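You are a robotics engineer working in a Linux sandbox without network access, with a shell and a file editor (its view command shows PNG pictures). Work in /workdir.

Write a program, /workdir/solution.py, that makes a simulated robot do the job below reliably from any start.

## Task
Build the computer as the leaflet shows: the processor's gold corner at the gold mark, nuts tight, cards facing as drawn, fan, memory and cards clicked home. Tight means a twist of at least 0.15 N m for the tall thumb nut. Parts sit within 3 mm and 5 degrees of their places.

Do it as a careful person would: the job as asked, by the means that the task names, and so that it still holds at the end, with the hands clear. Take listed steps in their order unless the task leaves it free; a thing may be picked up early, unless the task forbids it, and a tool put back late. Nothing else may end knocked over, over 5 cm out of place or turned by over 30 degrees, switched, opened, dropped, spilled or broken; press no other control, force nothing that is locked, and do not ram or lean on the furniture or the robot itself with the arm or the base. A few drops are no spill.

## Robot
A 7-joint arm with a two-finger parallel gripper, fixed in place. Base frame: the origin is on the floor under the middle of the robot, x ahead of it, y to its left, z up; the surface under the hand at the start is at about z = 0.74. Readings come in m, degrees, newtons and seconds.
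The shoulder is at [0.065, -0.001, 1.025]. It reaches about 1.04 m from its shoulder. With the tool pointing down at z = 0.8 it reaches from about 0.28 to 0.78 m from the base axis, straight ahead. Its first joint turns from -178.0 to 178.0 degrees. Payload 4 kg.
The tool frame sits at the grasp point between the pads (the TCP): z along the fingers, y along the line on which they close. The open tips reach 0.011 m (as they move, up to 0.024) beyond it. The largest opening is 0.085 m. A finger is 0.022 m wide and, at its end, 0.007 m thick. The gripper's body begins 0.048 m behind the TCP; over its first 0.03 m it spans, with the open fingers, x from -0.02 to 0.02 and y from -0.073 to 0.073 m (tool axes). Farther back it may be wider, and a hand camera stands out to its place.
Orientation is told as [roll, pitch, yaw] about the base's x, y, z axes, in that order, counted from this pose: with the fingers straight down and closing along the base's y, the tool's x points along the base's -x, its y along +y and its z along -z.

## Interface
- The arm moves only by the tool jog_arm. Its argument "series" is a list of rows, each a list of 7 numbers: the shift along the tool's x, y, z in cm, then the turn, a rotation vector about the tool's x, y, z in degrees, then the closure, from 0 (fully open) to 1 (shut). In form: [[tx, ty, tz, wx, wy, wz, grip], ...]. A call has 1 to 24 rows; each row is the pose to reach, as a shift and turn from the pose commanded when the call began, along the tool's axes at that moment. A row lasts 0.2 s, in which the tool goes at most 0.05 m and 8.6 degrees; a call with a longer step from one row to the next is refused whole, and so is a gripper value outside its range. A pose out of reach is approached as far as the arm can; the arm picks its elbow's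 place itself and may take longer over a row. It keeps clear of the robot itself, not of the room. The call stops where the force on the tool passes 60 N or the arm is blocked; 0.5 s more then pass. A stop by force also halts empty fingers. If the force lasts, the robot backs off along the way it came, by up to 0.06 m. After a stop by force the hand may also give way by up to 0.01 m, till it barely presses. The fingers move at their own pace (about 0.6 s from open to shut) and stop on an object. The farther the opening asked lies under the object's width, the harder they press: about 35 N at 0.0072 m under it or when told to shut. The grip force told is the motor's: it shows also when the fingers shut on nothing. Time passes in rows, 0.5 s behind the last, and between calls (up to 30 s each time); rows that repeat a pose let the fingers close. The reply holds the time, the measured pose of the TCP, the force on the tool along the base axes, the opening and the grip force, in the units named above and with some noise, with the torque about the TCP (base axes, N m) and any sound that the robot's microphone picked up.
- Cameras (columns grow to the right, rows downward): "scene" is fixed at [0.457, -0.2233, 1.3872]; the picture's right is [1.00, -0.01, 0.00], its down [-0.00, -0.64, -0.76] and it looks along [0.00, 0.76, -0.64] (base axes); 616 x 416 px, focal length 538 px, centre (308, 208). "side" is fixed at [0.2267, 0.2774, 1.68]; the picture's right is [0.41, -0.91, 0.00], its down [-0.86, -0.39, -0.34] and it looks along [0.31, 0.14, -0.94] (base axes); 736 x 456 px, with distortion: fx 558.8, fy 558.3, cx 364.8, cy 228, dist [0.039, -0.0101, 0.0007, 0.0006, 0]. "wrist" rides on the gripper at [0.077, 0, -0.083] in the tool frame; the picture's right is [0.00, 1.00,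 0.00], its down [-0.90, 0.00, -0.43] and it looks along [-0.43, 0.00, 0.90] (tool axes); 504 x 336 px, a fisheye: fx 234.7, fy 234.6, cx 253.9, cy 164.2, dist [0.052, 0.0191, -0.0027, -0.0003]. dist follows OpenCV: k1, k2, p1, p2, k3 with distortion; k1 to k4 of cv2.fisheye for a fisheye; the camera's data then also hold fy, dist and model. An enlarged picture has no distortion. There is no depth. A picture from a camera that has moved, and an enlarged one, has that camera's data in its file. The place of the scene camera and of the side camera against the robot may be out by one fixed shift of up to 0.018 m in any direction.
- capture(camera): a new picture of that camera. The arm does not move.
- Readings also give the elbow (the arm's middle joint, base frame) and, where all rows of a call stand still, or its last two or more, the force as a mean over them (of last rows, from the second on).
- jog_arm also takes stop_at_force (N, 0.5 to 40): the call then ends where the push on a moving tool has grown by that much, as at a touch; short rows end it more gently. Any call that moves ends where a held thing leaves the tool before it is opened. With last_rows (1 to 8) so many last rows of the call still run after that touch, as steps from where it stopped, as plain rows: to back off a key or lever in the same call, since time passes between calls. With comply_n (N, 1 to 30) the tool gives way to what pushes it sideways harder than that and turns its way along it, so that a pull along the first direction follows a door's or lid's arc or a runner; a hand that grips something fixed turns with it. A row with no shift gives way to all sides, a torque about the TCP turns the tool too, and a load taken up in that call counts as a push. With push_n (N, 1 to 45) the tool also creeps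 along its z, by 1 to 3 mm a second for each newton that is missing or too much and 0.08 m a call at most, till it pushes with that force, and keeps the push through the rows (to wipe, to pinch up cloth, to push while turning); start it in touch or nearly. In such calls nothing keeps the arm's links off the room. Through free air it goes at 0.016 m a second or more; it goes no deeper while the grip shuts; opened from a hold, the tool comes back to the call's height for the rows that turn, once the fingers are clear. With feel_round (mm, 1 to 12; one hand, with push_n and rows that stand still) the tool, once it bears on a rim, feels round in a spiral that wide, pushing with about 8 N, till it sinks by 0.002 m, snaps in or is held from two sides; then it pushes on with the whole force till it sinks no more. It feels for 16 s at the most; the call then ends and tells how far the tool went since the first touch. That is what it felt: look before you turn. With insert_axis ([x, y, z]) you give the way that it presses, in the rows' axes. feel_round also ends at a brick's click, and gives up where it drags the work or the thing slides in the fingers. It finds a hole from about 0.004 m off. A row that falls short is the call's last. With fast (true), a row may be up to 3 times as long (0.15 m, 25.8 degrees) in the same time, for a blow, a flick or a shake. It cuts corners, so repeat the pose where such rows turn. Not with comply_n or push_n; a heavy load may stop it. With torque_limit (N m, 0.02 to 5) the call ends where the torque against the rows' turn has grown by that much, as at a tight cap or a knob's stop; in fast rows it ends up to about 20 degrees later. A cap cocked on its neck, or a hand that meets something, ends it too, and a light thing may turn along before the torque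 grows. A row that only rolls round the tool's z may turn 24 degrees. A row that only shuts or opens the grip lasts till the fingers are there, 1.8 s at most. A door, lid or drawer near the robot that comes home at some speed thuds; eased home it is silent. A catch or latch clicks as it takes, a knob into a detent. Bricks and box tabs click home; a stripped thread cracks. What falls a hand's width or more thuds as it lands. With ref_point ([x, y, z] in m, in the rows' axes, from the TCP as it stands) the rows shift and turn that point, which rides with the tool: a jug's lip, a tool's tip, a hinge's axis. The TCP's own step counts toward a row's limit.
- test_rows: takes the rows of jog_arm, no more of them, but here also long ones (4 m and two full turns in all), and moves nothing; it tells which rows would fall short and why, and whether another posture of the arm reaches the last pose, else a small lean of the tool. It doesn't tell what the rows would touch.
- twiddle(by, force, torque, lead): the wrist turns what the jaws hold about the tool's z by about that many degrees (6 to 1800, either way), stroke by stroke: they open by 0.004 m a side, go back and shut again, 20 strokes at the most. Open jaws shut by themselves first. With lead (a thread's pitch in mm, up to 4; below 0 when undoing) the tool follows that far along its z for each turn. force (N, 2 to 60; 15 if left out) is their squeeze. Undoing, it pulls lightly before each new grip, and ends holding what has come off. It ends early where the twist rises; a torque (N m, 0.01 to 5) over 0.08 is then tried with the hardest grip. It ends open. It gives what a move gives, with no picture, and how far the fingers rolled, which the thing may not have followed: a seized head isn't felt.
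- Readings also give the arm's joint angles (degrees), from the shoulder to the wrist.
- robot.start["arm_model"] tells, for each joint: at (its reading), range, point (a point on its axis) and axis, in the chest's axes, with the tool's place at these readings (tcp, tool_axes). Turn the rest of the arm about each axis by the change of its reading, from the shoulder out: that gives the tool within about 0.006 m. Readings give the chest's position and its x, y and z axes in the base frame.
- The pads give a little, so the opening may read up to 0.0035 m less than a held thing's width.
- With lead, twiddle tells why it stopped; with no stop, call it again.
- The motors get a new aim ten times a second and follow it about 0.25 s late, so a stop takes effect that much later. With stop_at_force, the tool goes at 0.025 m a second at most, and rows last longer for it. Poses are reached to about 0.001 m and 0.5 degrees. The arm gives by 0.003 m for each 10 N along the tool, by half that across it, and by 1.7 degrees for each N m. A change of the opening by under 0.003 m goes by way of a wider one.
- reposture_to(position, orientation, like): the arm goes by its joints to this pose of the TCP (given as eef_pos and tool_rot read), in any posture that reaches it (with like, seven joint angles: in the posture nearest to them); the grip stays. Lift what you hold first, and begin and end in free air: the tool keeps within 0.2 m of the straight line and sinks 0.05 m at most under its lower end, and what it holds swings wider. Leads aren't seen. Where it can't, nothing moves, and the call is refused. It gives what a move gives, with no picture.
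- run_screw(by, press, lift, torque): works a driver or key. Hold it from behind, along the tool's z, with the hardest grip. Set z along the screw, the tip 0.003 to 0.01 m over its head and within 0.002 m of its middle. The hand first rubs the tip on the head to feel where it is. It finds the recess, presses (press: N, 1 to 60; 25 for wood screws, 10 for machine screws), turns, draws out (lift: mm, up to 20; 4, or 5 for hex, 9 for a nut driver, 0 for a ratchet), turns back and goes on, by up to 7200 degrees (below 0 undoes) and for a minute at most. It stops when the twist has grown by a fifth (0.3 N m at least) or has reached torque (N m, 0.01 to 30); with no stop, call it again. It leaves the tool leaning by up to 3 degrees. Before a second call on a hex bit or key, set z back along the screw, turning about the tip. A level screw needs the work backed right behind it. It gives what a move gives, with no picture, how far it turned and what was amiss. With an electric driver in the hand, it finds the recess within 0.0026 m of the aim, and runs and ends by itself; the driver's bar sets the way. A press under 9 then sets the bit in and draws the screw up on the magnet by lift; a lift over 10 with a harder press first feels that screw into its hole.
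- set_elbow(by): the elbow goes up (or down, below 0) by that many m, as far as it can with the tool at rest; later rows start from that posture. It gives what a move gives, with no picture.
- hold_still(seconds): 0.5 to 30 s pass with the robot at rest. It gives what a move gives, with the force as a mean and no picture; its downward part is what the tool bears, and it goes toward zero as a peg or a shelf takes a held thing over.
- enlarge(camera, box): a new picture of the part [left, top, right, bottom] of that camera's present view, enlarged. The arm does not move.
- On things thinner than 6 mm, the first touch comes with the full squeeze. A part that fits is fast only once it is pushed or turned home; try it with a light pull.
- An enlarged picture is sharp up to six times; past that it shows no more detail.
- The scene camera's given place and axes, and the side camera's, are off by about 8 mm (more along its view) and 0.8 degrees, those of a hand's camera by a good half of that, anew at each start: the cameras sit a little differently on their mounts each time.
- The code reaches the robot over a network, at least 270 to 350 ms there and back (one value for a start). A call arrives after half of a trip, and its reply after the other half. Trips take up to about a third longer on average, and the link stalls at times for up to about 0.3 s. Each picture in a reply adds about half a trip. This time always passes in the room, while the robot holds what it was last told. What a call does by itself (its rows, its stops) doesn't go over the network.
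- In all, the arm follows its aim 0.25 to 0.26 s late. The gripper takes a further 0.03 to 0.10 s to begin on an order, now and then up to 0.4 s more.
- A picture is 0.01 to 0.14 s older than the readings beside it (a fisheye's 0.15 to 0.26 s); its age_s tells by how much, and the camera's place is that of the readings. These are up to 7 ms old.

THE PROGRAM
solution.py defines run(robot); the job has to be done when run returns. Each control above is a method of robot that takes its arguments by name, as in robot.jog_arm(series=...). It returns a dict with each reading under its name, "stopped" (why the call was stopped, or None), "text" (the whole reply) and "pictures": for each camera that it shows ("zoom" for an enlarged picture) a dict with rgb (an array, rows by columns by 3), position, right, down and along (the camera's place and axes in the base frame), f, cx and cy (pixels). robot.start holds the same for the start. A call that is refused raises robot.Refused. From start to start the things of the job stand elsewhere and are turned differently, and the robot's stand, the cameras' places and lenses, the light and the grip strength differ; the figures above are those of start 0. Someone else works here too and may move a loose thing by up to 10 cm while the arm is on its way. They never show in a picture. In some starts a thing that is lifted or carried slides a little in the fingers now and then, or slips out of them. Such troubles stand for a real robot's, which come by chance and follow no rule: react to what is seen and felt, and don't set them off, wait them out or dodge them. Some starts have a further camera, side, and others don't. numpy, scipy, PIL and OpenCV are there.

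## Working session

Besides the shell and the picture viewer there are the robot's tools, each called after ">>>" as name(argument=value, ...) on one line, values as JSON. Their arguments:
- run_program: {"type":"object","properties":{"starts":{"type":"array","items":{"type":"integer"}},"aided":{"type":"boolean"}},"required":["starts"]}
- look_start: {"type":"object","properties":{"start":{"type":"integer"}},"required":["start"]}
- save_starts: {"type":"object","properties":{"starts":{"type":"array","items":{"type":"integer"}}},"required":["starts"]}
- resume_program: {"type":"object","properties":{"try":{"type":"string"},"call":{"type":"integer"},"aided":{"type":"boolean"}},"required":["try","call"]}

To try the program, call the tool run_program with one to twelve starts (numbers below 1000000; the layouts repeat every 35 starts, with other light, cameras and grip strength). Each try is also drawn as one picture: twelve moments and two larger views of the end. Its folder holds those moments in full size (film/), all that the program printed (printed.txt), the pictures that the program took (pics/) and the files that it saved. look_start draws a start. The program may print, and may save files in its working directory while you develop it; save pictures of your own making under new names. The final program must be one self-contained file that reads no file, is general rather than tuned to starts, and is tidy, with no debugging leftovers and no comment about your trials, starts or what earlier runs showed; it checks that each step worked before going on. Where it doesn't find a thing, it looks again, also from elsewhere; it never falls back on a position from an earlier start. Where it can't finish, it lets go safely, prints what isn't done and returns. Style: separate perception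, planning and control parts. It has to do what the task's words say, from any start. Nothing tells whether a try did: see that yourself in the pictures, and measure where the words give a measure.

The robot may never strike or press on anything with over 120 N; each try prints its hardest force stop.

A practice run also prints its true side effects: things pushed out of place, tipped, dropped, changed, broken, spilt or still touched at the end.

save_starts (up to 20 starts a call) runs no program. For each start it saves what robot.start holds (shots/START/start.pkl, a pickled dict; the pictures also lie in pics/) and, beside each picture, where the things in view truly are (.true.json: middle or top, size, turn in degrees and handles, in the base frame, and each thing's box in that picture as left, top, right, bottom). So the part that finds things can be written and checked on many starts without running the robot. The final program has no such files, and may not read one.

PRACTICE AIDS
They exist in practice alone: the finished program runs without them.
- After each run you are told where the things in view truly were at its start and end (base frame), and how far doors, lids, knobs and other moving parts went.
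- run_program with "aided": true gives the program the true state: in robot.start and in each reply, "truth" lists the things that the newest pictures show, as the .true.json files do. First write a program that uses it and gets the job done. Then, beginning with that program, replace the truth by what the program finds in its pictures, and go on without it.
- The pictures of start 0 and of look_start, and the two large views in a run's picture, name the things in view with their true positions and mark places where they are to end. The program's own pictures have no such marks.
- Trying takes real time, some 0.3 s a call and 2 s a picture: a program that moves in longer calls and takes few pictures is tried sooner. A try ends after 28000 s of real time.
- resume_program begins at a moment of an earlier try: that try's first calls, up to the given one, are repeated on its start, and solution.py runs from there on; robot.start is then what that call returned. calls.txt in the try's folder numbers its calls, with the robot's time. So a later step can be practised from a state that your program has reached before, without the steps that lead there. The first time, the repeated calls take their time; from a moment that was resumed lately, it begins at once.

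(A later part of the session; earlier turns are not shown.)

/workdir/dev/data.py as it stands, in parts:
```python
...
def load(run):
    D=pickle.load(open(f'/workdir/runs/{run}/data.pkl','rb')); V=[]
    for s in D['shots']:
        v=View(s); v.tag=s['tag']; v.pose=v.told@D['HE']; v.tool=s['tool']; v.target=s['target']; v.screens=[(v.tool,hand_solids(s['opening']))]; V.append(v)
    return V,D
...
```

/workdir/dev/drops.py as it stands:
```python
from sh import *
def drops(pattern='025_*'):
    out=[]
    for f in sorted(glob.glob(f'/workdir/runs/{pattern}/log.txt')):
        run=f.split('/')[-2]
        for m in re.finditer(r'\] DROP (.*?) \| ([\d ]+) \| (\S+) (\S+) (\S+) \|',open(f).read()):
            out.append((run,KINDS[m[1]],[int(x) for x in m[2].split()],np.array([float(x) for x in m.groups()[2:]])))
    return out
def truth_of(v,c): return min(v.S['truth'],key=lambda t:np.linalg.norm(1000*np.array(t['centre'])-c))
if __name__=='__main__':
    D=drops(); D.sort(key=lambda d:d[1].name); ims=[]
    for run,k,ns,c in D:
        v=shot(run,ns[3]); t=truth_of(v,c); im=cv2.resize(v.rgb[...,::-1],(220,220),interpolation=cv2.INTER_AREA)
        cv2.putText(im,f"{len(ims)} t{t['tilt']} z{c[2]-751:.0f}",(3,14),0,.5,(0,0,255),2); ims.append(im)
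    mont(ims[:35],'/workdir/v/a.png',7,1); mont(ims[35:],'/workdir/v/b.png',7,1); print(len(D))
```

```bash
cd /workdir; cat build.py; ls dev; cat dev/t42.py; cat dev/dev*.py 2>/dev/null | head -150
```

```text
import glob,sys
dev='dev' in sys.argv; out=''
for f in sorted(glob.glob('/workdir/src/*.py')):
    s=open(f).read(); out+=('\n' if out else '')+s.split('#>>\n')[-1]
if dev: out+=''.join(open(f).read() for f in ['/workdir/dev/hooks.py',*sys.argv[2:]])
else: out=''.join(l for l in out.splitlines(True) if not l.rstrip().endswith('#dev'))
open('/workdir/solution.py','w').write(out); compile(out,'solution.py','exec'); print(len(out.splitlines()),'lines')
__pycache__
arm.py
ba.py
cal0.npy
clicks.py
data.py
dims.py
drops.py
e1.py
e2.py
e3.py
e4.py
ex.py
fans.py
final_040.py
fits.pkl
fix2.py
fix3.py
fix4.py
geo.py
he0.npy
hooks.py
hsv.pkl
inhand.pkl
lay.py
m0.py
parts.py
poses.npy
red151.pkl
sh.py
show.py
sink0.npy
sol_034.py
src_019
src_023
src_025
src_026
src_028
src_030
src_031
src_033
src_034
src_039
src_040
sub.py
t1.py
t10.py
t11.py
t12.py
t13.py
t14.py
t15.py
t16.py
t17.py
t18.py
t19.py
t2.py
t20.py
t21.py
t22.py
t23.py
t3.py
t30.py
t31.py
t32.py
t33.py
t34.py
t35.py
t36.py
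t37.py
t38.py
t39.py
t4.py
t40.py
t41.py
t42.py
t43.py
t44.py
t45.py
t46.py
t47.py
t48.py
t49.py
t5.py
t50.py
t51.py
t52.py
t53.py
t54.py
t55.py
t56.py
t57.py
t58.py
t59.py
t6.py
t60.py
t61.py
t62.py
t7.py
t8.py
t9.py
tidy1.py
v1.py
from t34 import *
def nominal(i):
    T=lay.things(i); bd=[t for t in T if t['name']=='main board'][0]; B=shift(*(1000*np.array(bd['centre'][:2])),751)@turn('z',bd['yaw']); b=Bench(B); b.stands=stands(B)
    b.parts=[replace(s) for s in b.stands]; R=Reach(pickle.load(open(f'/workdir/shots/{i}/start.pkl','rb')))
    for t in T:
        for k in (PROCESSOR,SINK,NUT,FAN):
            if k.name in t['name']:
                P=shift(*(1000*np.array(t['centre'])))@turn('z',t['yaw'])@turn('y',t['tilt'] if k is NUT else 0)@shift(*-k.shape.middle)
                if k is SINK: P=shift(0,0,2)@P
                b.add(Part(k,P))
    out=[]
    for k,seat in leaflet_steps(raised(SOCKET,BOARD_TOP)):
        L=[p for p in b.parts if p.kind is k and not p.seated]
        if not L: out.append(k.name[:4]+' missing'); continue
        p=min(L,key=lambda p:norm(b.on_mat(p.middle))); r=route(b,p,R); p.pose=B@seat; p.seated=True
        m=re.fullmatch(r'.{4} t0 \| p\d (\d+)>(\d+) a(\d+) seat (\S+)s',r)
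        if not m or int(m[1])>5 or int(m[2])>5: out.append(r)
    return f'{i} '+' ;; '.join(out)
if __name__=='__main__':
    with Pool(2) as P:
        for r in P.imap(nominal,[int(a) for a in sys.argv[1:]] or range(35)): print(r)
```

```bash
cd /workdir; tail -130 runs/040_start225/calls.txt | cut -c1-150 | head -70; ls runs/040_start225/pics | tail -24
```

```text
355 1087.0 s jog_arm
356 1087.3 s enlarge
357 1091.6 s jog_arm
358 1092.0 s enlarge
359 1096.2 s jog_arm
360 1096.6 s enlarge
361 1099.5 s jog_arm
362 1099.9 s enlarge
363 1104.2 s jog_arm
364 1104.5 s enlarge
365 1108.8 s jog_arm
366 1109.1 s enlarge
367 1113.4 s jog_arm
368 1113.7 s enlarge
369 1118.0 s jog_arm
370 1118.3 s enlarge
371 1122.5 s jog_arm
372 1122.9 s enlarge
373 1156.1 s jog_arm
374 1158.4 s jog_arm
375 1163.7 s jog_arm
376 1164.9 s jog_arm
377 1167.2 s jog_arm
378 1168.6 s jog_arm
379 1169.9 s jog_arm
380 1172.2 s jog_arm
381 1172.6 s enlarge
382 1176.8 s jog_arm
383 1177.1 s enlarge
384 1181.4 s jog_arm
385 1181.7 s enlarge
386 1183.7 s jog_arm
387 1184.0 s enlarge
388 1188.3 s jog_arm
389 1188.6 s enlarge
390 1192.9 s jog_arm
391 1193.2 s enlarge
392 1196.2 s jog_arm
393 1196.5 s enlarge
394 1200.8 s jog_arm
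395 1201.2 s enlarge
396 1205.5 s jog_arm
397 1205.8 s enlarge
398 1209.5 s jog_arm
399 1209.8 s enlarge
400 1214.1 s jog_arm
401 1214.5 s enlarge
402 1218.7 s jog_arm
403 1219.1 s enlarge
404 1223.6 s jog_arm
405 1224.0 s enlarge
406 1228.2 s jog_arm
407 1228.5 s enlarge
408 1232.8 s jog_arm
409 1233.1 s enlarge
410 1237.0 s jog_arm
411 1237.4 s enlarge
412 1241.7 s jog_arm
413 1242.0 s enlarge
414 1246.3 s jog_arm
415 1246.6 s enlarge
416 1251.3 s jog_arm
417 1251.7 s enlarge
418 1255.9 s jog_arm
419 1256.2 s enlarge
420 1260.5 s jog_arm
421 1260.8 s enlarge
422 1290.3 s jog_arm
423 1291.8 s jog_arm
424 1294.0 s jog_arm
502_zoom.json
502_zoom.png
504_zoom.json
504_zoom.png
506_zoom.json
506_zoom.png
508_zoom.json
508_zoom.png
510_zoom.json
510_zoom.png
513_zoom.json
513_zoom.png
515_zoom.json
515_zoom.png
517_zoom.json
517_zoom.png
519_zoom.json
519_zoom.png
528_zoom.json
528_zoom.png
530_zoom.json
530_zoom.png
532_zoom.json
532_zoom.png
```

```bash
cd /workdir; cat dev/hooks.py; cat dev/t34.py; cat src/e1_plan.py; cat mont.py | head -30
```

```text
# ---- development hooks
import pickle as _pk, time as _tm, os as _os, random as _rnd
WATCH = {}
_LOG = open('log.txt', 'w', buffering=1)
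np.set_printoptions(precision=1, suppress=True, linewidth=250)
def _fmt(x):
    if isinstance(x, (float, np.floating)): return f'{x:.2f}'
    if isinstance(x, str): return x.replace('\n', '; ')[:300]
    return str(x)
def note(*a):
    print(f"[{WATCH.get('n', 0)} {WATCH.get('t', 0):.0f}s]", *map(_fmt, a), file=_LOG)
def check(part):
    T = [t for t in WATCH.get('truth') or () if part.kind.name in t['name']]
    if T:
        t = min(T, key=lambda t: norm(1000 * np.array(t['centre']) - part.middle))
        note('  true off', part.middle - 1000 * np.array(t['centre']), 'tilt', tilt_of(part.pose), t['tilt'])
def practice(hand): pass
def choose(steps): return steps
def watch(robot):
    _os.makedirs('shots', exist_ok=True)
    class W:
        start, Refused = robot.start, robot.Refused
        def __getattr__(s, k):
            def call(**kw):
                r = getattr(robot, k)(**kw); WATCH['n'] = WATCH.get('n', 0) + 1; WATCH['t'] = r.get('time_s', WATCH.get('t', 0))
                if r.get('heard'): note('  heard', r['heard'])
                if r.get('stopped') and 'as much as was asked' not in r['stopped'] and k != 'twiddle': note('  stopped', k, r['stopped'])
                if k == 'enlarge' and 'scout' in WATCH:
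                    h, sc = WATCH.get('hand'), WATCH['scout']; L = h and h.load; b = sc.bench; WATCH['truth'] = r.get('truth')
                    _pk.dump(dict(pic=r['pictures']['zoom'], HE=sc.eye.correction, gains=sc.eye.gains, mount=sc.eye.mount, opening=WATCH['arm'].opening, board=b.board, mat=b.mat, truth=r.get('truth'),
                                  load=L and (L.part.kind.name, L.held, L.pinch.width), parts=[(p.kind.name, p.pose, p.seated, p.merit) for p in b.parts],
                                  stands=[(p.kind.name, p.pose) for p in b.stands]), open(f"shots/{WATCH['n']}.pkl", 'wb'))
                    if L and r.get('truth'):
                        T = WATCH['arm'].pose; m = apply(T @ L.held, L.part.kind.shape.middle)
                        t = min(r['truth'], key=lambda t: norm(1000 * np.array(t['centre']) - m))
                        note('  in hand', t['name'][:6], T[:3, :3].T @ (1000 * np.array(t['centre']) - m), 'tilt', t['tilt'], tilt_of(T @ L.held))
                return r
            return call
    WATCH['save'] = lambda: print('time', WATCH['t'], 'calls', WATCH['n'], 'cpu', round(_tm.process_time()))
    return W()
START = int(_os.getcwd().split('start')[-1].split('_')[0]) if 'start' in _os.getcwd() else -1
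LIMIT = 4500
_note0 = note
def note(*a):
    _note0(*a)
    if WATCH.get('t', 0) > LIMIT and a and a[0] in ('SETBACK', 'tap', 'seek'): raise RuntimeError('time limit')
from t30 import *
HOMES=[(MEMORY,x,65,90) for x in (145,182,219,256)]+[(RED,196,-28.4,0),(YELLOW,187,-88,0),(BLUE,220,-150,0),(PURPLE,135,-152,0)]
def stands(mat): return [Part(k,mat@shift(x,y,k.perch+k.height)@turn('z',a)@shift(*-k.shape.middle*[1,1,0])) for k,x,y,a in HOMES]
def bench_for(run,S):
    b=Bench(S['board']); b.stands=stands(b.mat)
    b.parts=[Part(KINDS[k],P,seated=s) for k,P,s,h in S['parts'] if k in KINDS]
    return b
def reach_for(run):
    s=int(run.split('start')[1]); return Reach(pickle.load(open(f'/workdir/shots/{s%35}/start.pkl','rb')))
POSES=np.load('/workdir/dev/poses.npy')
def setup(i):
    run,k,ns,c=D[i]; b=bench_for(run,shot(run,ns[0]).S); P=POSES[i]
    if k is NUT:
        way=np.cross(UP,P[:3,2]) if tilt_of(P)>5 else b.board[:3,1]; P=P@turn('z',np.degrees(np.arctan2(*(way@P[:3,1::-1])))-90)
    part=Part(k,P); b.parts.append(part); return b,part,reach_for(run)
class Blind:
    def __init__(s,b): s.bench=b
    def tile_views(s,t): return []
g_job.looks_empty=lambda *a:True; g_job.note=lambda *a:None
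def route(b,part,R):
    k=part.kind; t0=time.time(); all_=[s for kk,s in leaflet_steps(raised(SOCKET,BOARD_TOP)) if kk is k]
    seats=[s for s in all_ if not b.occupant(k,s)]
    if not seats: seats=all_; b.parts.remove(b.occupant(k,seats[0]))
    txt=f'{k.name[:4]} t{tilt_of(part.pose):.0f}'
    for step in range(5):
        pl=Planner(R,b,part)
        tr=pl.first_move(pl.stages(b.board@seats[0],[])) or pl.first_move(pl.stages(b.board@seats[0],Builder(Blind(b),None).free_spots(pl)))
        if not tr: txt+=' NONE'; break
        txt+=f" | p{PINCHES[k].index(tr.pinch)} {180-tilt_of(part.pose@inv(tr.held)):.0f}>{180-tilt_of(tr.goal.pose@inv(tr.held)):.0f} a{tr.pinch.grasp(inv(tr.held)[None])[0]:.0f} "+('seat' if tr.goal.is_seat else '%.0f,%.0f t%.0f'%(*b.on_mat(tr.goal.pose[:3,3]),tilt_of(tr.goal.pose)))
        if tr.goal.is_seat: break
        part.pose=tr.goal.pose
    return txt+f' {time.time()-t0:.1f}s'
def one(i): return f'{i} '+route(*setup(i))
if __name__=='__main__':
    with Pool(2) as P:
        for r in P.imap(one,[int(a) for a in sys.argv[1:]] or range(len(D))): print(r)
from b_kit import *
#>>

# ---------------------------------------------------------------- planning

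def tool_pose(place, yaw, lean=(0., 0.)):
    """The tool pointing down, turned by yaw, then leaned by a level rotation vector."""
    return shift(*place) @ nudge([0, 0, 0, *lean, 0]) @ turn('z', yaw) @ FLIP


def yaw_and_lean(tool):
    back = -tool[:3, 2]
    lean = unit(np.cross(UP, back))[:2] * np.degrees(np.arccos(np.clip(back[2], -1, 1)))
    return yaw_of(nudge([0, 0, 0, *-lean, 0]) @ tool @ FLIP), lean


class Reach:
    """What the arm can reach with its elbow up, from the robot's own account of its joints."""

    def __init__(self, start):
        model = start['arm_model']
        joints = 1000 * (np.array(model['point']) + start['chest position'])
        self.shoulder = np.r_[joints[0, :2], joints[1, 2]]
        self.upper, self.fore = norm(joints[3] - joints[1]), norm(joints[5] - joints[3])
        self.span = self.upper + self.fore - 14
        self.hand = norm(1000 * (np.array(model['tcp']) - model['point'][5]))

    def wrist(self, tool):
        return apply(tool, [0, 0, -self.hand]) - self.shoulder

    def azimuth(self, tool):
        return float(np.degrees(np.arctan2(*self.wrist(tool)[1::-1])))

    def roll(self, tool):
        """About what the last joint reads at this pose."""
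        return float(wrap(180 - self.azimuth(tool) + yaw_and_lean(tool)[0]))

    def allows(self, tool):
        wrist = self.wrist(tool)
        span, out = norm(wrist), norm(wrist[:2])
        if not (290 < span < self.span and out > 200 and abs(self.roll(tool)) < 150):
            return False
        pitch = np.arctan2(wrist[2], out) - np.arccos((span ** 2 + self.fore ** 2 - self.upper ** 2)
                                                      / (2 * span * self.fore))
        forearm = np.r_[wrist[:2] / out * np.cos(pitch), np.sin(pitch)]
        return bool(forearm @ tool[:3, 2] > np.cos(np.radians(108)))

    def outward(self, place):
        return np.r_[unit(place[:2] - self.shoulder[:2]), 0]

    def leaned(self, tool, pivot=None):
        """The pose, leaned about the pivot as little as brings the wrist within reach."""
        pivot = tool[:3, 3] if pivot is None else pivot
        axis = np.cross(self.outward(pivot), UP)
        for angle in range(50):
            pose = about(pivot, nudge([0, 0, 0, *(angle * axis)])) @ tool
            if norm(self.wrist(pose)) < self.span - 2:
                break
        return pose

    def drawn_in(self, tool):
        """The pose, shifted towards the robot as little as brings the wrist within reach."""
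        while norm(self.wrist(tool)) > self.span - 4 and norm(self.wrist(tool)[:2]) > 200:
            tool = shift(*(-2 * self.outward(tool[:3, 3]))) @ tool
        return tool

    def facing(self, place, roll, lean=(0., 0.)):
        """The tool at this place, turned so that the last joint reads about roll."""
        return tool_pose(place, roll - 180 + self.azimuth(tool_pose(place, 0, lean)), lean)

    def tidy(self, tool):
        """A pose at the same place that is well within the last joint's range."""
        return self.facing(tool[:3, 3], np.clip(self.roll(tool), -130, 130), yaw_and_lean(tool)[1])

    def line(self, start, goal, roll, step):
        """Poses from start to goal that turn the way the last joint allows, and its reading at the goal."""
        (yaw, lean), (goal_yaw, goal_lean) = yaw_and_lean(start), yaw_and_lean(goal)
        swing = wrap(self.azimuth(goal) - self.azimuth(start))
        spin = wrap(goal_yaw - yaw)
        spin += 360 * round((self.roll(goal) - (roll + spin - swing)) / 360)
        way = goal[:3, 3] - start[:3, 3]
        count = int(max(norm(way) / step, np.hypot(spin, 1.3 * norm(goal_lean - lean)) / 7.5)) + 1
        return [tool_pose(start[:3, 3] + share * way, yaw + share * spin, lean + share * (goal_lean - lean))
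                for share in np.arange(1, count + 1) / count], roll + spin - swing


def lowest(tool, opening):
    """The height of the hand's lowest point."""
    return apply(tool, hand_shape(round(opening)).corners)[:, 2].min()


def viewpoint(reach, mount, target, distance, roll, clear_of, slant=0., aside=0.):
    """A pose from which the camera sees the target past the open fingers, with the hand above clear_of."""
    sight = apply(frame(axes=mount[:3, :3]), [0, -np.sin(np.radians(12)), np.cos(np.radians(12))])
    while True:
        ahead = mount[:3, 3] + distance * sight + [0, aside, 0]
        tool = reach.leaned(reach.facing(target, roll) @ turn('y', slant) @ shift(*-ahead), target)
        if lowest(tool, WIDEST) >= clear_of:
            return tool
        distance += 10
import sys, cv2, numpy as np
def mont(files, out, cols=2, scale=1.0):
    ims=[cv2.imread(f) if isinstance(f,str) else f for f in files]
    ims=[cv2.resize(i,None,fx=scale,fy=scale,interpolation=cv2.INTER_AREA if scale<1 else cv2.INTER_CUBIC) for i in ims]
    h=max(i.shape[0] for i in ims); w=max(i.shape[1] for i in ims)
    rows=(len(ims)+cols-1)//cols
    M=np.zeros((rows*h,cols*w,3),np.uint8)
    for k,i in enumerate(ims): M[k//cols*h:k//cols*h+i.shape[0],k%cols*w:k%cols*w+i.shape[1]]=i
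    cv2.imwrite(out,M)
if __name__=='__main__':
    mont(sys.argv[4:],sys.argv[1],int(sys.argv[2]),float(sys.argv[3]))
```

```bash
cd /workdir; python mont.py v/m.png 3 0.8 runs/040_start225/pics/{502,504,506,508,510,513}_zoom.png; ls runs/040_start225/pics | grep png | tail -32 | tr '\n' ' '; cat dev/t30.py | head -30; cat dev/lay.py; nproc
```

```text
452_zoom.png 454_zoom.png 456_zoom.png 459_zoom.png 461_zoom.png 463_zoom.png 465_zoom.png 467_zoom.png 478_zoom.png 480_zoom.png 482_zoom.png 484_zoom.png 486_zoom.png 488_zoom.png 490_zoom.png 492_zoom.png 494_zoom.png 496_zoom.png 498_zoom.png 500_zoom.png 502_zoom.png 504_zoom.png 506_zoom.png 508_zoom.png 510_zoom.png 513_zoom.png 515_zoom.png 517_zoom.png 519_zoom.png 528_zoom.png 530_zoom.png 532_zoom.png from drops import *
from multiprocessing import Pool
D=drops(); D.sort(key=lambda d:d[1].name)
def known(run,v):
    B=v.S['board']; first=shot(run,[n for n in ids(run) if n>28][0]).S
    st=[Thing(KINDS[k].stand,P) for k,P,s,h in first['parts'] if k in KINDS and KINDS[k].stand and tilt_of(P)<5]
    parts=[Part(KINDS[k],P) for k,P,s,h in v.S['parts'] if k in KINDS]
    return B,[Thing(MAT,B),Thing(BOARD,B)],[Thing(FITTINGS,B),*st],parts
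def one(i):
    run,k,ns,c=D[i]; vs=[shot(run,n) for n in ns]; B,floors,fix,parts=known(run,vs[0]); t0=time.time()
    vs=[v.screened(floors,-.5).screened([Thing(SOCKETS,B),*fix],1).screened(parts,2.5) for v in vs]
    rel=Relief(B,floors+fix+parts); xy=apply(inv(B),c)[:2]; t1=time.time()
    rng=np.random.default_rng(i); o=rng.uniform(-15,15,2)
    w=search(vs[::2],k,rel,scatter(k,rel,np.array((xy+o-90,xy+o+90)),60000)); t2=time.time()
    p=search(vs[1::2],k,rel,scatter(k,rel,(xy+o/2-20,xy+o/2+20),10000)); t3=time.time()
    t=truth_of(vs[3],c); tc=1000*np.array(t['centre']); cen=lambda p:(lambda q:(q.min(0)+q.max(0))/2)(apply(p.pose,k.shape.corners))
    txt=f"{i} {k.name[:4]} wide {w.merit:.2f} d{norm(w.middle-p.middle):.1f} t{tilt_of(w.pose):.0f} | {p.merit:.2f} {p.middle-tc} t{tilt_of(p.pose):.0f}/{t['tilt']} | {t1-t0:.1f} {t2-t1:.1f} {t3-t2:.1f}"
    im=draw(vs[3],k.shape,p.pose,220/504); cv2.putText(im,f"{i}",(3,14),0,.5,(0,0,255),2)
    return txt,im
if __name__=='__main__':
    I=[int(a) for a in sys.argv[1:]] or range(len(D))
    with Pool(2) as P: R=P.map(one,I)
    for t,_ in R: print(t)
    mont([r[1] for r in R[:35]],'/workdir/v/a.png',7,1)
    if len(R)>35: mont([r[1] for r in R[35:]],'/workdir/v/b.png',7,1)
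import json,glob,numpy as np
def things(i):
    T={}
    for f in sorted(glob.glob(f'/workdir/shots/{i}/pics/*.true.json')):
        for t in json.load(open(f))['things']: T[(t['name'],tuple(t['centre']))]=t
    return list(T.values())
if __name__=='__main__':
  for i in range(35):
    T=things(i); b=[t for t in T if t['name']=='main board'][0]; c=np.array(b['centre'][:2]); a=np.radians(b['yaw']); R=np.array([[np.cos(a),-np.sin(a)],[np.sin(a),np.cos(a)]])
    r=lambda t: int(1000*np.hypot(t['centre'][0]-.062,t['centre'][1]))
    loc=lambda t: tuple((1000*R.T@(np.array(t['centre'][:2])-c)).round().astype(int).tolist())
    s=[t for t in T if t['name']=='heat sink']
    print(i,r(b),'sink',[(r(t),loc(t),t['tilt'],t['foot_top_z'][0]) for t in s],'nuts',[(r(t),*loc(t))+((t['tilt'],) if t['tilt'] else ()) for t in T if 'nut' in t['name']],'mem',max(r(t) for t in T if 'mem' in t['name']),'min',min(r(t) for t in T))
2
```

View /workdir/v/m.png

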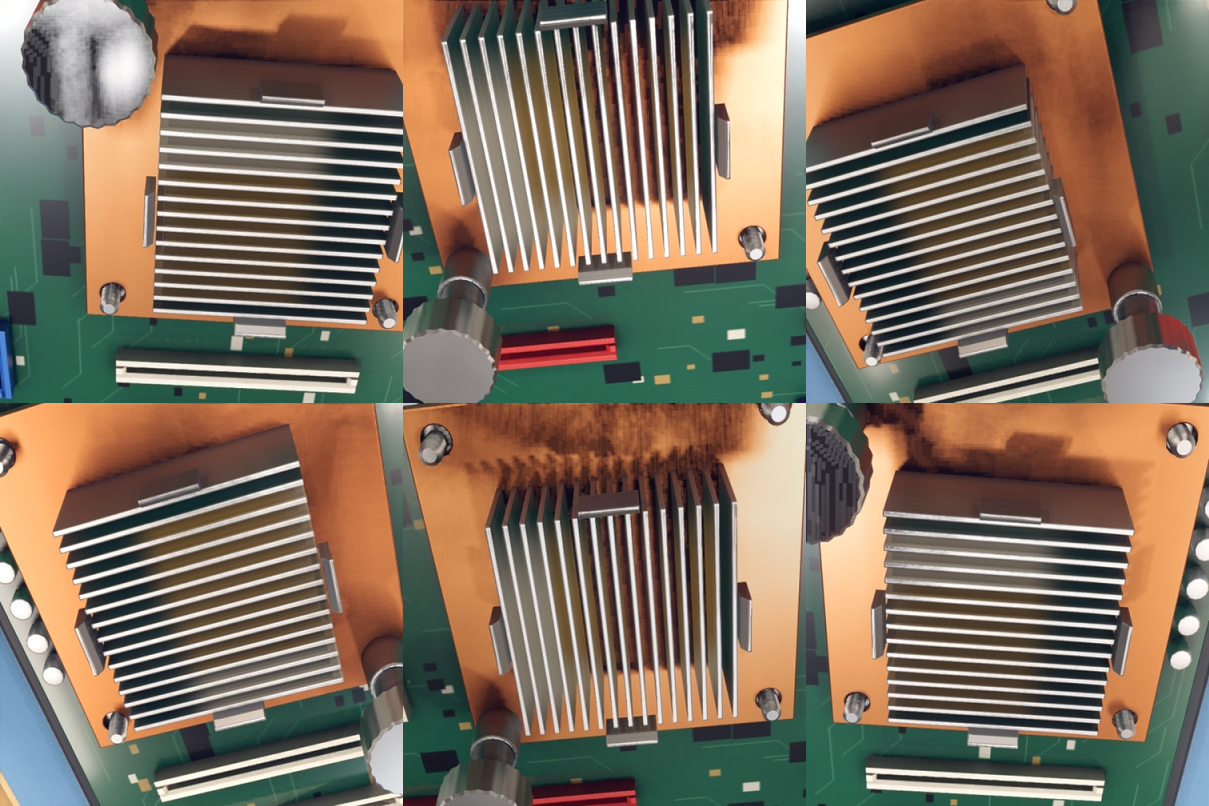

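```bash
cd /workdir; cat src/d2_parts.py; grep -n "NUT" src/b_kit.py; grep -n "^BOARD\|^MAT\|BEHIND" -A2 src/b_kit.py
```

```text
from d1_board import *
#>>

RANDOM = np.random.default_rng(0)
SIGHTS = unit(lattice((-1, -1, -1), (1, 1, 1), 1 / 3)[abs(lattice((-1, -1, -1), (1, 1, 1), 1 / 3)).max(1) > .9])
SAMPLES, BATCH = 96, 5000
EDGE_DOUBT, PAINT_DOUBT, PAINT_WORTH = .25, .4, .25
SURE, LIKELY, POSSIBLE = .45, .38, .28  # merits of a match
FACE_DOWN = np.r_[turn('x', (0, 180, 90, -90)), turn('y', (90, -90))]
FREE, UPRIGHT = np.ones(6), np.array([1., 1, 0, 0, 0, 1])


class Looks:
    """What a shape shows from each of the SIGHTS: samples of its edges, its paints and its surroundings."""

    def __init__(self, shape):
        self.shape = shape
        self.paints = list(dict.fromkeys(solid.paint for solid in shape.solids if solid.paint))
        self.points, self.ways, self.length = (np.array(c, 'f4') for c in zip(*map(self._edges, SIGHTS)))
        self.spots, self.paint, self.area, self.around = (np.array(c, 'f4') for c in zip(*map(self._faces, SIGHTS)))
        self.paint = self.paint.astype('i4')
        self.main_paint = np.array([np.bincount(paint).argmax() for paint in self.paint], 'i4')

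    @staticmethod
    def _picks(worth):
        shares = np.cumsum(worth)
        return np.searchsorted(shares, (np.arange(SAMPLES) + .5) / SAMPLES * shares[-1]), shares[-1] / SAMPLES

    def _edges(self, sight):
        points, ways, worth = self.shape.seen_from(self.shape.middle + 180 * sight)
        picks, each = self._picks(worth * self.shape.step)
        return points[picks].T, ways[picks].T, each

    def _faces(self, sight):
        shape, across = self.shape, np.linalg.svd(sight[None])[2][1:]
        eye = shape.middle + 180 * sight
        rays = lattice((-1, -1), (1, 1), 1 / 25) @ across * 1.05 * shape.radius - 180 * sight
        entries = np.array([solid.entry(eye, rays) for solid in shape.solids])
        first, reach = entries.argmin(0), entries.min(0)
        paint = np.array([self.paints.index(s.paint) if s.paint else 0 for s in shape.solids])[first]
        worth = np.array([s.paint.worth if s.paint else 0 for s in shape.solids])[first] * (reach < np.inf)
        picks, each = self._picks(worth * (1.05 * shape.radius / 25) ** 2)
        outwards = turn('z', np.arange(0, 360, 15))[:, 0, :2] @ across
        around = shape.corners[(shape.corners @ outwards.T).argmax(0)] + 10 * outwards
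        return (eye + rays * np.minimum(reach, 2)[:, None])[picks].T, paint[picks], each * PAINT_WORTH, around.T


looks_of = cache(Looks)


def evidence(views, shape, poses, grain, stride=1):
    """For each pose, how much in the views speaks for the shape being there, and how much could.

    Edges and paint count for it where they show and against it where they don't.
    What is hidden doesn't count, and neither does a paint that shows all round the shape too.
    """
    looks, (total, most) = looks_of(shape), np.zeros((2, len(poses)))
    for view in views:
        local = (inv(view.pose) @ poses).astype('f4')
        middles = local[:, :3, :3] @ shape.middle + local[:, :3, 3]
        near = np.flatnonzero((abs(view.pixels(middles) - view.size / 2) < .52 * view.size).all(1))
        if not len(near):
            continue
        axes, places = local[near, :3, :3], local[near, :3, 3:]
        sight = (-np.einsum('pi,pij->pj', middles[near], axes) @ SIGHTS.T).argmax(1)
        blur = max(1, round(.55 * grain * view.focal[0] / np.median(middles[near, 2])))

        def locate(samples):
            x, y, z = (axes @ samples[sight, :, ::stride] + places).swapaxes(0, 1)
            x, y = x / z, y / z
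            column, row = (np.clip(u * f + c + .5, 0, n - 1).astype('i4')
                           for u, f, c, n in zip((x, y), view.focal.tolist(), view.centre.tolist(), view.size.tolist()))
            index = row * view.size[0] + column
            depth = view.depth.take(index)
            return x, y, index, (z < depth, depth > 0)

        def count(found, seen, worth, doubt):
            shown, framed = seen
            total[near] += stride * worth * ((found - doubt) * shown).sum(1)
            most[near] += stride * worth * (1 - doubt) * np.maximum(shown.sum(1), .75 * framed.sum(1))

        x, y, index, seen = locate(looks.points)
        dx, dy, dz = (axes @ looks.ways[sight, :, ::stride]).swapaxes(0, 1)
        dx, dy, field = dx - x * dz, dy - y * dz, view.field(blur).reshape(-1, 2).take(index, 0)
        count(((dy * dy - dx * dx) * field[..., 0] - 2 * dx * dy * field[..., 1]) / (127 * (dx * dx + dy * dy) + 1e-9),
              seen, looks.length[sight], EDGE_DOUBT)
        if looks.paints:
            paints = np.stack([view.painted(paint, blur) for paint in looks.paints])
            around = locate(looks.around)[2] + looks.main_paint[sight, None] * view.depth.size
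            common = paints.take(around).mean(1) / 255
            _, _, index, seen = locate(looks.spots)
            count(paints.take(index + looks.paint[sight, ::stride] * view.depth.size) / 255,
                  seen, looks.area[sight] * np.maximum(1 - 1.5 * common, 0), PAINT_DOUBT)
    return total, most


def distinct(kind, poses, scores, grain, count):
    """The best poses that differ from each other."""
    order = np.argsort(-scores)[:20 * count]
    cells = [apply(poses[order], [kind.shape.middle])[:, 0] / (2 * grain), 2 * poses[order, :3, 2]]
    cells += [2 * poses[order, :3, 0]] * bool(kind.symmetry)
    return poses[order[np.sort(np.unique(np.hstack(cells).round(), axis=0, return_index=True)[1])[:count]]]


def can_rest(shape, poses, relief):
    """In which poses the shape neither floats nor is sunk into the table."""
    poses = inv(relief.mat) @ poses
    low = (poses[:, 2, :3] @ shape.corners.T).min(1) + poses[:, 2, 3]
    return (low > TABLE_TOP - 4) & (low < relief.at(apply(poses, [shape.middle])[:, 0], int(shape.radius)) + 14)


def search(views, kind, relief, batches, freedom=FREE):
    """The part as the views show it, sought from these batches of poses by ever finer random steps."""
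    shape, freedom = kind.shape, freedom * [1, 1, 1, 1, 1, kind.symmetry > 0]
    levers = np.sqrt((shape.size ** 2).sum() - shape.size ** 2) / 3
    steps = freedom * np.r_[1, 1, 1, np.degrees(1 / levers)]
    turns = [turn(axis, angle) for axis, free in zip('xyz', freedom[3:]) if free
             for angle in ((90, 180, 270) if axis == 'z' and np.ptp(shape.size[:2]) < 1 else (180,))]
    poses, scores = np.zeros((0, 4, 4)), np.zeros(0)
    for batch in batches:
        scores = np.r_[scores, evidence(views, shape, np.array(batch), 3.5, 4)[0]]
        best = np.argsort(-scores)[:BATCH]
        poses, scores = np.r_[poses, batch][best], scores[best]
    for grain, count, stride, flipped in ((3.5, 300, 4, 8), (2.2, 90, 3, 4), (1.4, 24, 2, 2), (.8, 6, 1, 0)):
        poses = distinct(kind, poses, scores, grain, count)
        poses = np.concatenate([poses, *(poses[:flipped] @ about(shape.middle, flip) for flip in turns)])
        for _ in range(10):
            size = (len(poses), 12, 6)
            moves = steps * RANDOM.normal(size=size) * (RANDOM.random(size) < .45)
            moves *= np.exp(RANDOM.uniform(np.log(.2 * grain), np.log(3 + grain), (*size[:2], 1)))
            moves[:, 0] = 0
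            tried = poses.repeat(12, 0) @ about(shape.middle, nudge(moves.reshape(-1, 6)))
            scores = evidence(views, shape, tried, grain, stride)[0] - 1e4 * ~can_rest(shape, tried, relief)
            scores = scores.reshape(-1, 12)
            poses, scores = tried[12 * np.arange(len(poses)) + scores.argmax(1)], scores.max(1)
    return polish(views, kind, poses[scores.argmax()], freedom)


def polish(views, kind, pose, freedom):
    """The part with its edges laid exactly on those in the views."""
    pose = adjust(views, kind.shape, pose, 2 * freedom * [1, 1, 1, 1, 1, kind.symmetry > 0], (4, 3, 2))[0]
    total, most = evidence(views, kind.shape, pose[None], 1.5)
    return Part(kind, pose, float(total[0] / max(most[0], 40)))


def scatter(kind, relief, area, count, upright=False):
    """Batches of poses in which the part may rest within the area, which is given by two corners on the mat."""
    for _ in range(-int(-count // BATCH)):
        places, poses = RANDOM.uniform(*area, (BATCH, 2)), turn('z', RANDOM.uniform(0, 360, BATCH))
        floors = relief.at(places + RANDOM.normal(size=(BATCH, 2)) * (0 if upright else kind.shape.radius / 3))
        floors = floors + kind.perch * (RANDOM.random(BATCH) < .5) * (floors == 0)
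        if not upright:
            shares = (.26, .06, .29, .29, .05, .05) if kind.height > 20 else (.84, .08, .02, .02, .02, .02)
            leans = RANDOM.normal(size=(BATCH, 6)) * [0, 0, 0, 16, 6, 0] * (RANDOM.random((BATCH, 1)) < .7)
            poses = poses @ nudge(leans) @ RANDOM.choice(FACE_DOWN, BATCH, p=shares)
        poses = poses @ shift(*-kind.shape.middle)
        low = (poses[:, 2, :3] @ kind.shape.corners.T).min(1) + poses[:, 2, 3]
        yield relief.mat @ frame(np.c_[places, floors - low]) @ poses


def jitter(part, size):
    """A batch of poses up to about this far from the part's."""
    steps = RANDOM.normal(size=(2000, 6)) * [1, 1, 1, 2, 2, 2] * RANDOM.random((2000, 1)) * size
    return part.pose @ about(part.shape.middle, nudge(steps))


def sight(views, kind, relief, area):
    """The best match for a part of this kind within the area, as it was delivered or else any way up."""
    count = np.prod(area[1] - area[0]) / 2
    standing = search(views, kind.as_delivered, relief, scatter(kind.as_delivered, relief, area, count, True), UPRIGHT)
    standing.kind = kind
    if standing.merit > SURE and kind is not SINK:
        return standing
    fallen = search(views, kind, relief, chain(scatter(kind, relief, area, 2 * count), [[standing.pose]]))
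    return fallen if fallen.merit > standing.merit + .05 else standing


def settle(views, part, relief):
    """The part exactly upright and on the mat, the table or its stand, if it shows about so, or better so."""
    kind, foot = part.kind, part.middle[2] - part.shape.size[2] / 2 - relief.mat[2, 3]
    floor = min((TABLE_TOP, 0, kind.perch), key=lambda floor: abs(foot - floor))
    if tilt_of(part.pose) > 15 or abs(foot - floor) > 3.5:
        return part
    pose = shift(*part.middle - [0, 0, foot - floor]) @ turn('z', yaw_of(part.pose)) @ shift(*-part.shape.middle)
    if tilt_of(part.pose) < 5 and abs(foot - floor) < 1.8:
        return polish(views, kind, pose, UPRIGHT)
    return max(part, search(views, kind, relief, [[pose]], UPRIGHT), key=lambda match: match.merit)


def along_fins(views, pose):
    """The heat sink's pose, with y along its fins."""
    top = apply(pose, lattice((-15, -15, 24), (15, 15, 24), 1 / 3)).reshape(91, 91, 3)
    stripes = sum(np.array([abs(np.diff(view.sample(view.project(top)), axis=axis)).mean() for axis in (0, 1)])
                  for view in views)
    return pose @ turn('z', 90 * (stripes[0] > stripes[1]))


def gold_mark(views, socket):
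    """The socket's pose, turned by quarter turns so that the gold mark lies off its corner at -x, -y."""
    patch, poses = lattice((-31, -31, 0), (-25, -25, 0), 1), socket @ turn('z', (0, 90, 180, 270))
    gold = [np.mean([view.sample(view.project(points)[None], view.painted(MARK)) for view in views]) / 255
            for points in apply(poses, patch)]
    if max(gold) < .15 or max(gold) < 2 * sorted(gold)[-2]:
        raise Setback('no gold mark shows')
    return poses[np.argmax(gold)]


def looks_empty(views, place, radius):
    """Whether some view shows nothing but plain mat around the place."""
    points = lattice(place - [radius, radius, 0], place + [radius, radius, 0], 2)
    return any(view.sample(view.project(points)[None], norm(view.field(2) / 127, axis=-1)).mean() < .03
               for view in views if view.shows(points).all())
98:NUT = Kind('thumb nut', Shape([cylinder(0, 0, 11.1, -11.8, 0), cylinder(0, 0, 4.9, -28, -11.8, edges='s'),
35:BOARD = Shape([*SOCKETS.solids, slab(0, 0, 199.6, 175.6, 16.6, BOARD_TOP, edges='t'),
36-               slab(0, 0, 214.8, 189.8, 0, 10, edges='')], 2.)
37-FITTINGS = Shape([slab(0, 81, 46, 7, BOARD_TOP, 28),
--
40:MAT = Shape([box(-280, 268, -190, 115, TABLE_TOP, 0, edges='t')], 4.)
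41-BENCH_AREA = np.array([(-480, -215), (380, 200)])
42:BEHIND_MAT = shift(0, 150, TABLE_TOP) @ turn('x', -17)  # room is left there for the leaflet, which leans back
43-LEAFLET = Shape([box(-250, 300, 0, 150, 0, 340)])
44-
```

```bash
cd /workdir; sed -n 1,162p src/c_fit.py; sed -n 60,135p src/b_kit.py; cat runs/040_start225/pics/502_zoom.json
```

```text
from a_geometry import *
#>>

# -------------------------------------------------------------- perception

def opponent(rgb):
    """Log brightness and two colour differences, in which light and colour cast are mere offsets."""
    log = np.log(rgb.astype('f4') + 20)
    return np.stack([log.mean(-1), 1.5 * (log[..., 0] - log[..., 1]), 1.5 * (log[..., 1] - log[..., 2])], -1)


def edge_field(image, blur):
    """The image's edges, spread by the blur, as vectors up to 127 long at twice the angle of their normals."""
    root = 16 * np.sqrt(image.astype('f4') + 10)
    dx, dy = (cv2.Sobel(root, cv2.CV_32F, *order) / 8 for order in ((1, 0), (0, 1)))
    doubled = ((dx + 1j * dy) ** 2).sum(-1)
    slope = 16 * np.sqrt(doubled)
    crest = cv2.Canny(slope.real.astype('i2'), slope.imag.astype('i2'), 30, 30, L2gradient=True) > 0
    doubled *= crest / (abs(doubled) + 25)
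    spread = 2.5 * blur * cv2.GaussianBlur(np.dstack([doubled.real, doubled.imag]), (0, 0), blur)
    return (127 * spread / np.maximum(1, norm(spread, axis=-1, keepdims=True))).astype('i1')


def paint_field(colours, paint, blur=1):
    """How much of the paint shows around each pixel, out of 255."""
    least, most = np.transpose([np.array(paint.hue) / 2, 255 * np.array(paint.saturation), 255 * np.array(paint.value)])
    mask = cv2.inRange(colours, least, most) | cv2.inRange(colours, least + [180, 0, 0], most + [180, 0, 0])
    return cv2.GaussianBlur(mask, (0, 0), blur)


class View:
    """A picture with its camera. told is the camera's pose as reported, pose the corrected one."""

    def __init__(self, picture, gains=(1., 1., 1.)):
        self.model, self.size = picture.get('model'), np.array(picture['rgb'].shape[1::-1])
        self.rgb = picture['rgb']  #dev
        self.focal = np.array([picture['f'], picture.get('fy', picture['f'])])
        self.centre = np.array([picture['cx'], picture['cy']]) - .5
        self.lens = np.array(picture.get('dist', ()))
        left, _, right = np.linalg.svd(np.array([picture[k] for k in ('right', 'down', 'along')]).T)
        self.told = self.pose = frame(1000 * np.array(picture['position']), left @ right)
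        self.smooth = cv2.GaussianBlur(picture['rgb'], (0, 0), .7)
        self.field = cache(partial(edge_field, self.smooth))
        self.depth = np.pad(np.full(self.size[::-1] - 4, np.inf, 'f2'), 2)  # how far each pixel sees
        self.balance(gains)

    def balance(self, gains):
        """Judges paints after these gains on red, green and blue have taken out the colour cast."""
        colours = cv2.cvtColor(cv2.transform(self.smooth, np.diag(gains)), cv2.COLOR_RGB2HSV)
        self.painted = lru_cache(4)(partial(paint_field, colours))

    def pixels(self, points):
        """Where points given in the camera's frame show."""
        if self.model == 'fisheye':
            angle = np.minimum(np.arctan2(norm(points[..., :2], axis=-1, keepdims=True), points[..., 2:]), 1.5)
            flat = unit(points[..., :2]) * angle * np.polyval([*self.lens[::-1], 1], angle ** 2)
        else:
            flat = points[..., :2] / np.maximum(points[..., 2:], 1)
            if self.lens.size:
                flat = flat * np.polyval([*self.lens[1::-1], 1], np.minimum((flat ** 2).sum(-1, keepdims=True), 1))
        return flat * self.focal + self.centre

    def project(self, points):
        return self.pixels(apply(inv(self.pose), points))

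    def screened(self, things, grown):
        """This enlarged picture with the things in it known, so that nothing is sought in or behind them."""
        view = copy(self)
        view.depth = self.depth.copy()
        for thing in things:
            local = inv(self.pose) @ thing.pose
            for solid in thing.shape.bodies:
                corners = apply(local, solid.corners)
                pixels, pad = self.pixels(corners), 2 * abs(grown) * self.focal / max(corners[:, 2].min(), 20)
                low, high = (np.clip(p, 0, self.size).astype(int) for p in (pixels.min(0) - pad, pixels.max(0) + pad))
                if corners[:, 2].max() < 1 or (high <= low).any():
                    continue
                grid = np.stack(np.meshgrid(*(np.arange(a, b, 2) + .5 for a, b in zip(low, high))), -1)
                rays = np.dstack([(grid - self.centre) / self.focal, np.ones(grid.shape[:2])]) @ local[:3, :3]
                patch = view.depth[low[1]:high[1], low[0]:high[0]]
                depth = solid.entry(inv(local)[:3, 3], rays, grown).repeat(2, 0).repeat(2, 1)
                np.minimum(patch, depth[:patch.shape[0], :patch.shape[1]], out=patch)
        return view

    def shows(self, points, margin=2):
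        """Which points lie in the picture and are not behind a known thing."""
        local = apply(inv(self.pose), points)
        pixels = self.pixels(local)
        inside = ((pixels > margin) & (pixels < self.size - 1 - margin)).all(-1)
        column, row = np.clip(pixels.round(), 0, self.size - 1).astype(int).T
        return inside & (local[..., 2] < self.depth[row, column])

    def sample(self, pixels, image=None):
        pixels = pixels.astype('f4')
        return cv2.remap(self.smooth if image is None else image, pixels[..., 0], pixels[..., 1],
                         cv2.INTER_CUBIC, borderMode=cv2.BORDER_REPLICATE).astype('f4')

    def edges(self, shape, pose, margin=2):
        """The shape's edge points in view: own coordinates, pixels, normals, and how much each counts."""
        points, ways, worth = shape.seen_from(apply(inv(pose), self.pose[:3, 3]))
        keep = self.shows(apply(pose, points), margin)
        pixels = self.project(apply(pose, points[keep]))
        along = self.project(apply(pose, points[keep] + .1 * ways[keep])) - pixels
        return points[keep], pixels, unit(along)[:, ::-1] * [-1, 1], worth[keep]


def match_edges(view, shape, pose, reach):
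    """Pairs each edge point of the shape with the picture's edge within reach pixels of it."""
    points, pixels, normals, worth = view.edges(shape, pose, reach + 3)
    if not len(points):
        return points, pixels, normals, np.zeros(0)
    offsets, along = np.arange(-reach - 1, reach + 1.01, .5), normals[:, ::-1] * [1, -1]
    line = pixels[:, None] + offsets[:, None] * normals[:, None]
    profile = sum(view.sample(line + k * along[:, None]) for k in (-1.5, 0, 1.5)) / 3
    slope = norm(profile[:, 2:] - profile[:, :-2], axis=2)
    before, peak, after, offsets = slope[:, :-2], slope[:, 1:-1], slope[:, 2:], offsets[2:-2]
    merit = np.where((peak > before) & (peak >= after) & (peak > 3),
                     np.sqrt(peak) * np.exp(-.5 * (offsets / (.6 * reach)) ** 2), 0)
    best = np.arange(len(points)), merit.argmax(1)
    before, peak, after = before[best], peak[best], after[best]
    offset = offsets[best[1]] + .25 * (before - after) / np.minimum(before - 2 * peak + after, -1e-6)
    weight = (merit[best] > 0) * np.minimum(peak, 20) / 20 * worth
    return points, pixels + (offset * (weight > 0))[:, None] * normals, normals, weight


def adjust(views, shape, pose, freedom, reaches=(12, 8, 6, 4, 3, 2), mount_freedom=()):
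    """Moves the shape, and if asked the camera on its mount, till its edges lie on those in the views.

    The freedoms tell how far each of the six coordinates is expected to be out; one of 0 is held.
    Returns the pose, the camera's correction and the share of edge points that lie on an edge.
    """
    freedom = np.r_[freedom, mount_freedom]
    stiffness, change = np.diag(1 / (freedom + 1e-6) ** 2), np.zeros(len(freedom))
    cameras, support = [view.pose for view in views], 0.

    def place(x):
        if len(mount_freedom):
            for view, camera in zip(views, cameras):
                view.pose = camera @ nudge(x[6:])
        return pose @ about(shape.middle, nudge(x[:6]))

    def misses(x):
        at = place(x)
        return np.concatenate([((view.project(apply(at, points)) - found) * normals).sum(1)
                               for view, (points, found, normals, _) in zip(views, pairs)])

    for reach in reaches:
        at = place(change)
        pairs = [match_edges(view, shape, at, reach) for view in views]
        strength, miss = np.concatenate([p[3] for p in pairs]), misses(change)
        if len(miss) < 20:
            support = 0.
            break
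        slopes = np.stack([(misses(change + d) - miss) / .01 for d in .01 * np.eye(len(change))], 1)
        step = np.zeros(len(change))
        for k in range(8):
            weight = strength / (1 + ((miss + slopes @ step) / max(.5, .5 * reach * .7 ** k)) ** 2)
            step = -np.linalg.solve(slopes.T @ (slopes * weight[:, None]) + stiffness,
                                    slopes.T @ (weight * miss) + stiffness @ change)
        change += step
        support = np.mean((strength > 0) & (abs(miss + slopes @ step) < 1.2))
    return place(change), nudge(np.r_[change[6:], np.zeros(6)]), support
    def perch(self):
        """How high its stand keeps it over the mat."""
        return -self.stand.corners[:, 2].min() - self.height if self.stand else 0.

    @cached_property
    def as_delivered(self):
        """A card with its holder; any other part by itself."""
        return replace(self, shape=Shape(self.shape.solids + self.stand.solids)) if self.contacts else self

    @property
    def foot(self):
        """The middle of its lower end."""
        return np.array([self.contacts.corners[:, 0].mean() if self.contacts else 0, 0, -self.height])

    def misfit(self, place, pose):
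        """The shift and the angle by which the part at this pose is off from the place."""
        off, middle = inv(place) @ pose, self.shape.middle
        yaw = wrap(yaw_of(off), self.symmetry) if self.symmetry else 0
        return apply(off, middle) - middle, np.hypot(tilt_of(off), yaw)


def card(name, paint, size, contacts, holder, fronts=(), marks=(), middle=0., rounding=0.):
    length, thickness, height = size
    tongue = slab(middle, 0, contacts, 1.6, -height - 5, -height, GOLD, edges='bs')
    solids = [slab(0, 0, length, thickness, -height, 0, paint, rounding=rounding), tongue,
              *(box(x0, x1, y, -thickness / 2, z0, z1, paint, rounding=r) for x0, x1, y, z0, z1, r in fronts),
              *(box(x0, x1, y - .1, y, z0, z1, mark, edges='', flat=True) for x0, x1, y, z0, z1, mark in marks)]
    return Kind(name, Shape(solids), 360 if marks or fronts else 180,
                Shape([slab(middle, 0, *holder, -height - HOLDER_TOP, -height, DARK, rounding=.6)]), tongue)


PROCESSOR = Kind('processor', Shape([
    slab(0, 0, 37.4, 37.4, -6.1, 0, rounding=.5),
    Solid([(-15.9, -4.8), (-4.8, -15.9), (15.9, -15.9), (15.9, 15.9), (-15.9, 15.9)], 0, .1, WHITE, 't', flat=True),
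    Solid([(-18.7, -18.7), (-2, -18.7), (-18.7, -2)], 0, .2, MARK, edges='', flat=True)]), 360,
    Shape([slab(0, 0, 20, 20, -6.1 - PEDESTAL_TOP, -6.1)]))
SINK = Kind('heat sink', Shape([slab(0, 0, 85.5, 85.5, -3, 0, COPPER), slab(0, 0, 49.6, 50, 0, 24, edges='t'),
                                *(ring(36 * i, 36 * j, 3.4, 0, 16) for i, j in CORNERS)], 1.5), 180)
NUT = Kind('thumb nut', Shape([cylinder(0, 0, 11.1, -11.8, 0), cylinder(0, 0, 4.9, -28, -11.8, edges='s'),
                               cylinder(0, 0, 6.1, -42.7, -28)]), 0, Shape([slab(0, 0, 4, 4, -42.7, -34.7)]))
FAN = Kind('fan', Shape([slab(0, 0, 50.1, 50.1, -15, 0, ORANGE, rounding=2.2), ring(0, 0, 22.9, 0, 48),
                         cylinder(0, 0, 22, 0, .1, DARK, edges='', flat=True)]), 90)
MEMORY = card('memory module', Paint((162, 208), (.5, 1)), (67.7, 6, 25.5), 63, (77.2, 14.3), rounding=.9)
BLUE = card('blue flash drive', Paint((213, 232), (.45, 1)), (28, 8, 38.1), 17, (41, 24.3),
            marks=[(-10.2, 10.2, -4, -21.5, -5, WHITE)], rounding=.9)
RED = card('red graphics card', Paint((-45, 8), (.3, 1)), (109.7, 1.6, 52), 69, (93, 24.3),
           [(-45.9, 49.9, -11.8, -52, -2.2, 1.8)], [(x - 18, x + 18, -11.8, -43, -7, DARK) for x in (-25, 25)], -6)
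PURPLE = card('purple radio card', Paint((238, 295), (.3, 1)), (29.8, 1.6, 32), 21, (45, 24.3),
              [(-8, 8, -4.8, -15, -3.1, .5), (-13, 13, -4.8, -32, -17.5, 0)], [(-8, 8, -4.8, -15, -3.1, None)])
YELLOW = card('yellow sound card', Paint((29, 58), (.5, 1)), (79.8, 1.6, 40), 25, (49, 24.3),
              [(-25.8, 33.2, -4.8, -21.7, -2.4, .3), (-34.5, 34.5, -6.8, -39.2, -26.7, 0)], middle=-12)


@dataclass(eq=False)
class Part:
    """A part where it was last seen; merit tells how well it matched."""
    kind: Kind
    pose: np.ndarray
    merit: float = 1.
    seated: bool = False
    fast: bool = False  # it was heard to click or felt to be tight
    handled: bool = False

    @property
    def shape(self):
        return self.kind.shape

    @property
    def middle(self):
        return apply(self.pose, self.shape.middle)


# The hand, in the tool's frame.
FLIP = frame(axes=np.diag([-1., 1., -1.]))
WIDEST = 85.3

{"position": [0.4642, 0.4419, 0.9698], "right": [0.6539, 0.7566, -0.0009], "down": [0.5751, -0.4961, 0.6505], "along": [0.4917, -0.4259, -0.7595], "f": 1041.2, "cx": 248.8, "cy": 517.9, "age_s": 0.258}
```

```bash
cd /workdir; cat dev/drops.py | head -30; python - <<'E'
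import json,glob,numpy as np
for run,lo in (('040_start225',150),):
    for f in sorted(glob.glob(f'runs/{run}/pics/*.json'),key=lambda f:int(f.split('/')[-1].split('_')[0])):
        n=int(f.split('/')[-1].split('_')[0])
        if n<lo or n>300: continue
        j=json.load(open(f)); p=np.array(j['position']); a=np.array(j['along']); q=p+a*(0.78-p[2])/a[2]
        print(n,(q[:2]*1000).round().astype(int).tolist(),round(j['f']),end=' | ')
E
```

```text
from sh import *
def drops(pattern='025_*'):
    out=[]
    for f in sorted(glob.glob(f'/workdir/runs/{pattern}/log.txt')):
        run=f.split('/')[-2]
        for m in re.finditer(r'\] DROP (.*?) \| ([\d ]+) \| (\S+) (\S+) (\S+) \|',open(f).read()):
            out.append((run,KINDS[m[1]],[int(x) for x in m[2].split()],np.array([float(x) for x in m.groups()[2:]])))
    return out
def truth_of(v,c): return min(v.S['truth'],key=lambda t:np.linalg.norm(1000*np.array(t['centre'])-c))
if __name__=='__main__':
    D=drops(); D.sort(key=lambda d:d[1].name); ims=[]
    for run,k,ns,c in D:
        v=shot(run,ns[3]); t=truth_of(v,c); im=cv2.resize(v.rgb[...,::-1],(220,220),interpolation=cv2.INTER_AREA)
        cv2.putText(im,f"{len(ims)} t{t['tilt']} z{c[2]-751:.0f}",(3,14),0,.5,(0,0,255),2); ims.append(im)
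    mont(ims[:35],'/workdir/v/a.png',7,1); mont(ims[35:],'/workdir/v/b.png',7,1); print(len(D))
160 [453, 453] 791 | 162 [438, 346] 790 | 164 [547, 351] 788 | 166 [425, 475] 1032 | 169 [358, 456] 1031 | 171 [350, 525] 1032 | 174 [395, 504] 1034 | 183 [578, 321] 377 | 185 [461, 326] 378 | 187 [480, 440] 379 | 189 [549, 455] 425 | 191 [534, 366] 425 | 193 [625, 359] 428 | 196 [594, 346] 1022 | 198 [487, 347] 1030 | 200 [508, 454] 1033 | 202 [513, 468] 1029 | 204 [497, 363] 1022 | 206 [605, 360] 1032 | 208 [306, 442] 423 | 211 [224, 397] 428 | 213 [195, 488] 428 | 223 [478, 442] 378 | 225 [463, 324] 378 | 227 [578, 319] 379 | 229 [626, 384] 1036 | 231 [526, 387] 1031 | 234 [538, 491] 1022 | 236 [521, 473] 1034 | 238 [502, 358] 1025 | 240 [620, 350] 1041 | 242 [309, 442] 425 | 244 [224, 398] 428 | 246 [196, 489] 428 | 256 [479, 440] 381 | 258 [464, 326] 377 | 260 [578, 320] 377 | 262 [631, 378] 1024 | 264 [525, 389] 1030 | 266 [539, 489] 1022 | 269 [521, 474] 1032 | 271 [503, 356] 1033 | 273 [621, 350] 1034 | 275 [314, 440] 432 | 277 [223, 402] 423 | 279 [195, 488] 430 | 290 [577, 320] 378 | 292 [463, 325] 379 | 294 [482, 440] 379 | 296 [534, 491] 1015 | 298 [525, 387] 1034 | 300 [628, 382] 1029 | 
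```

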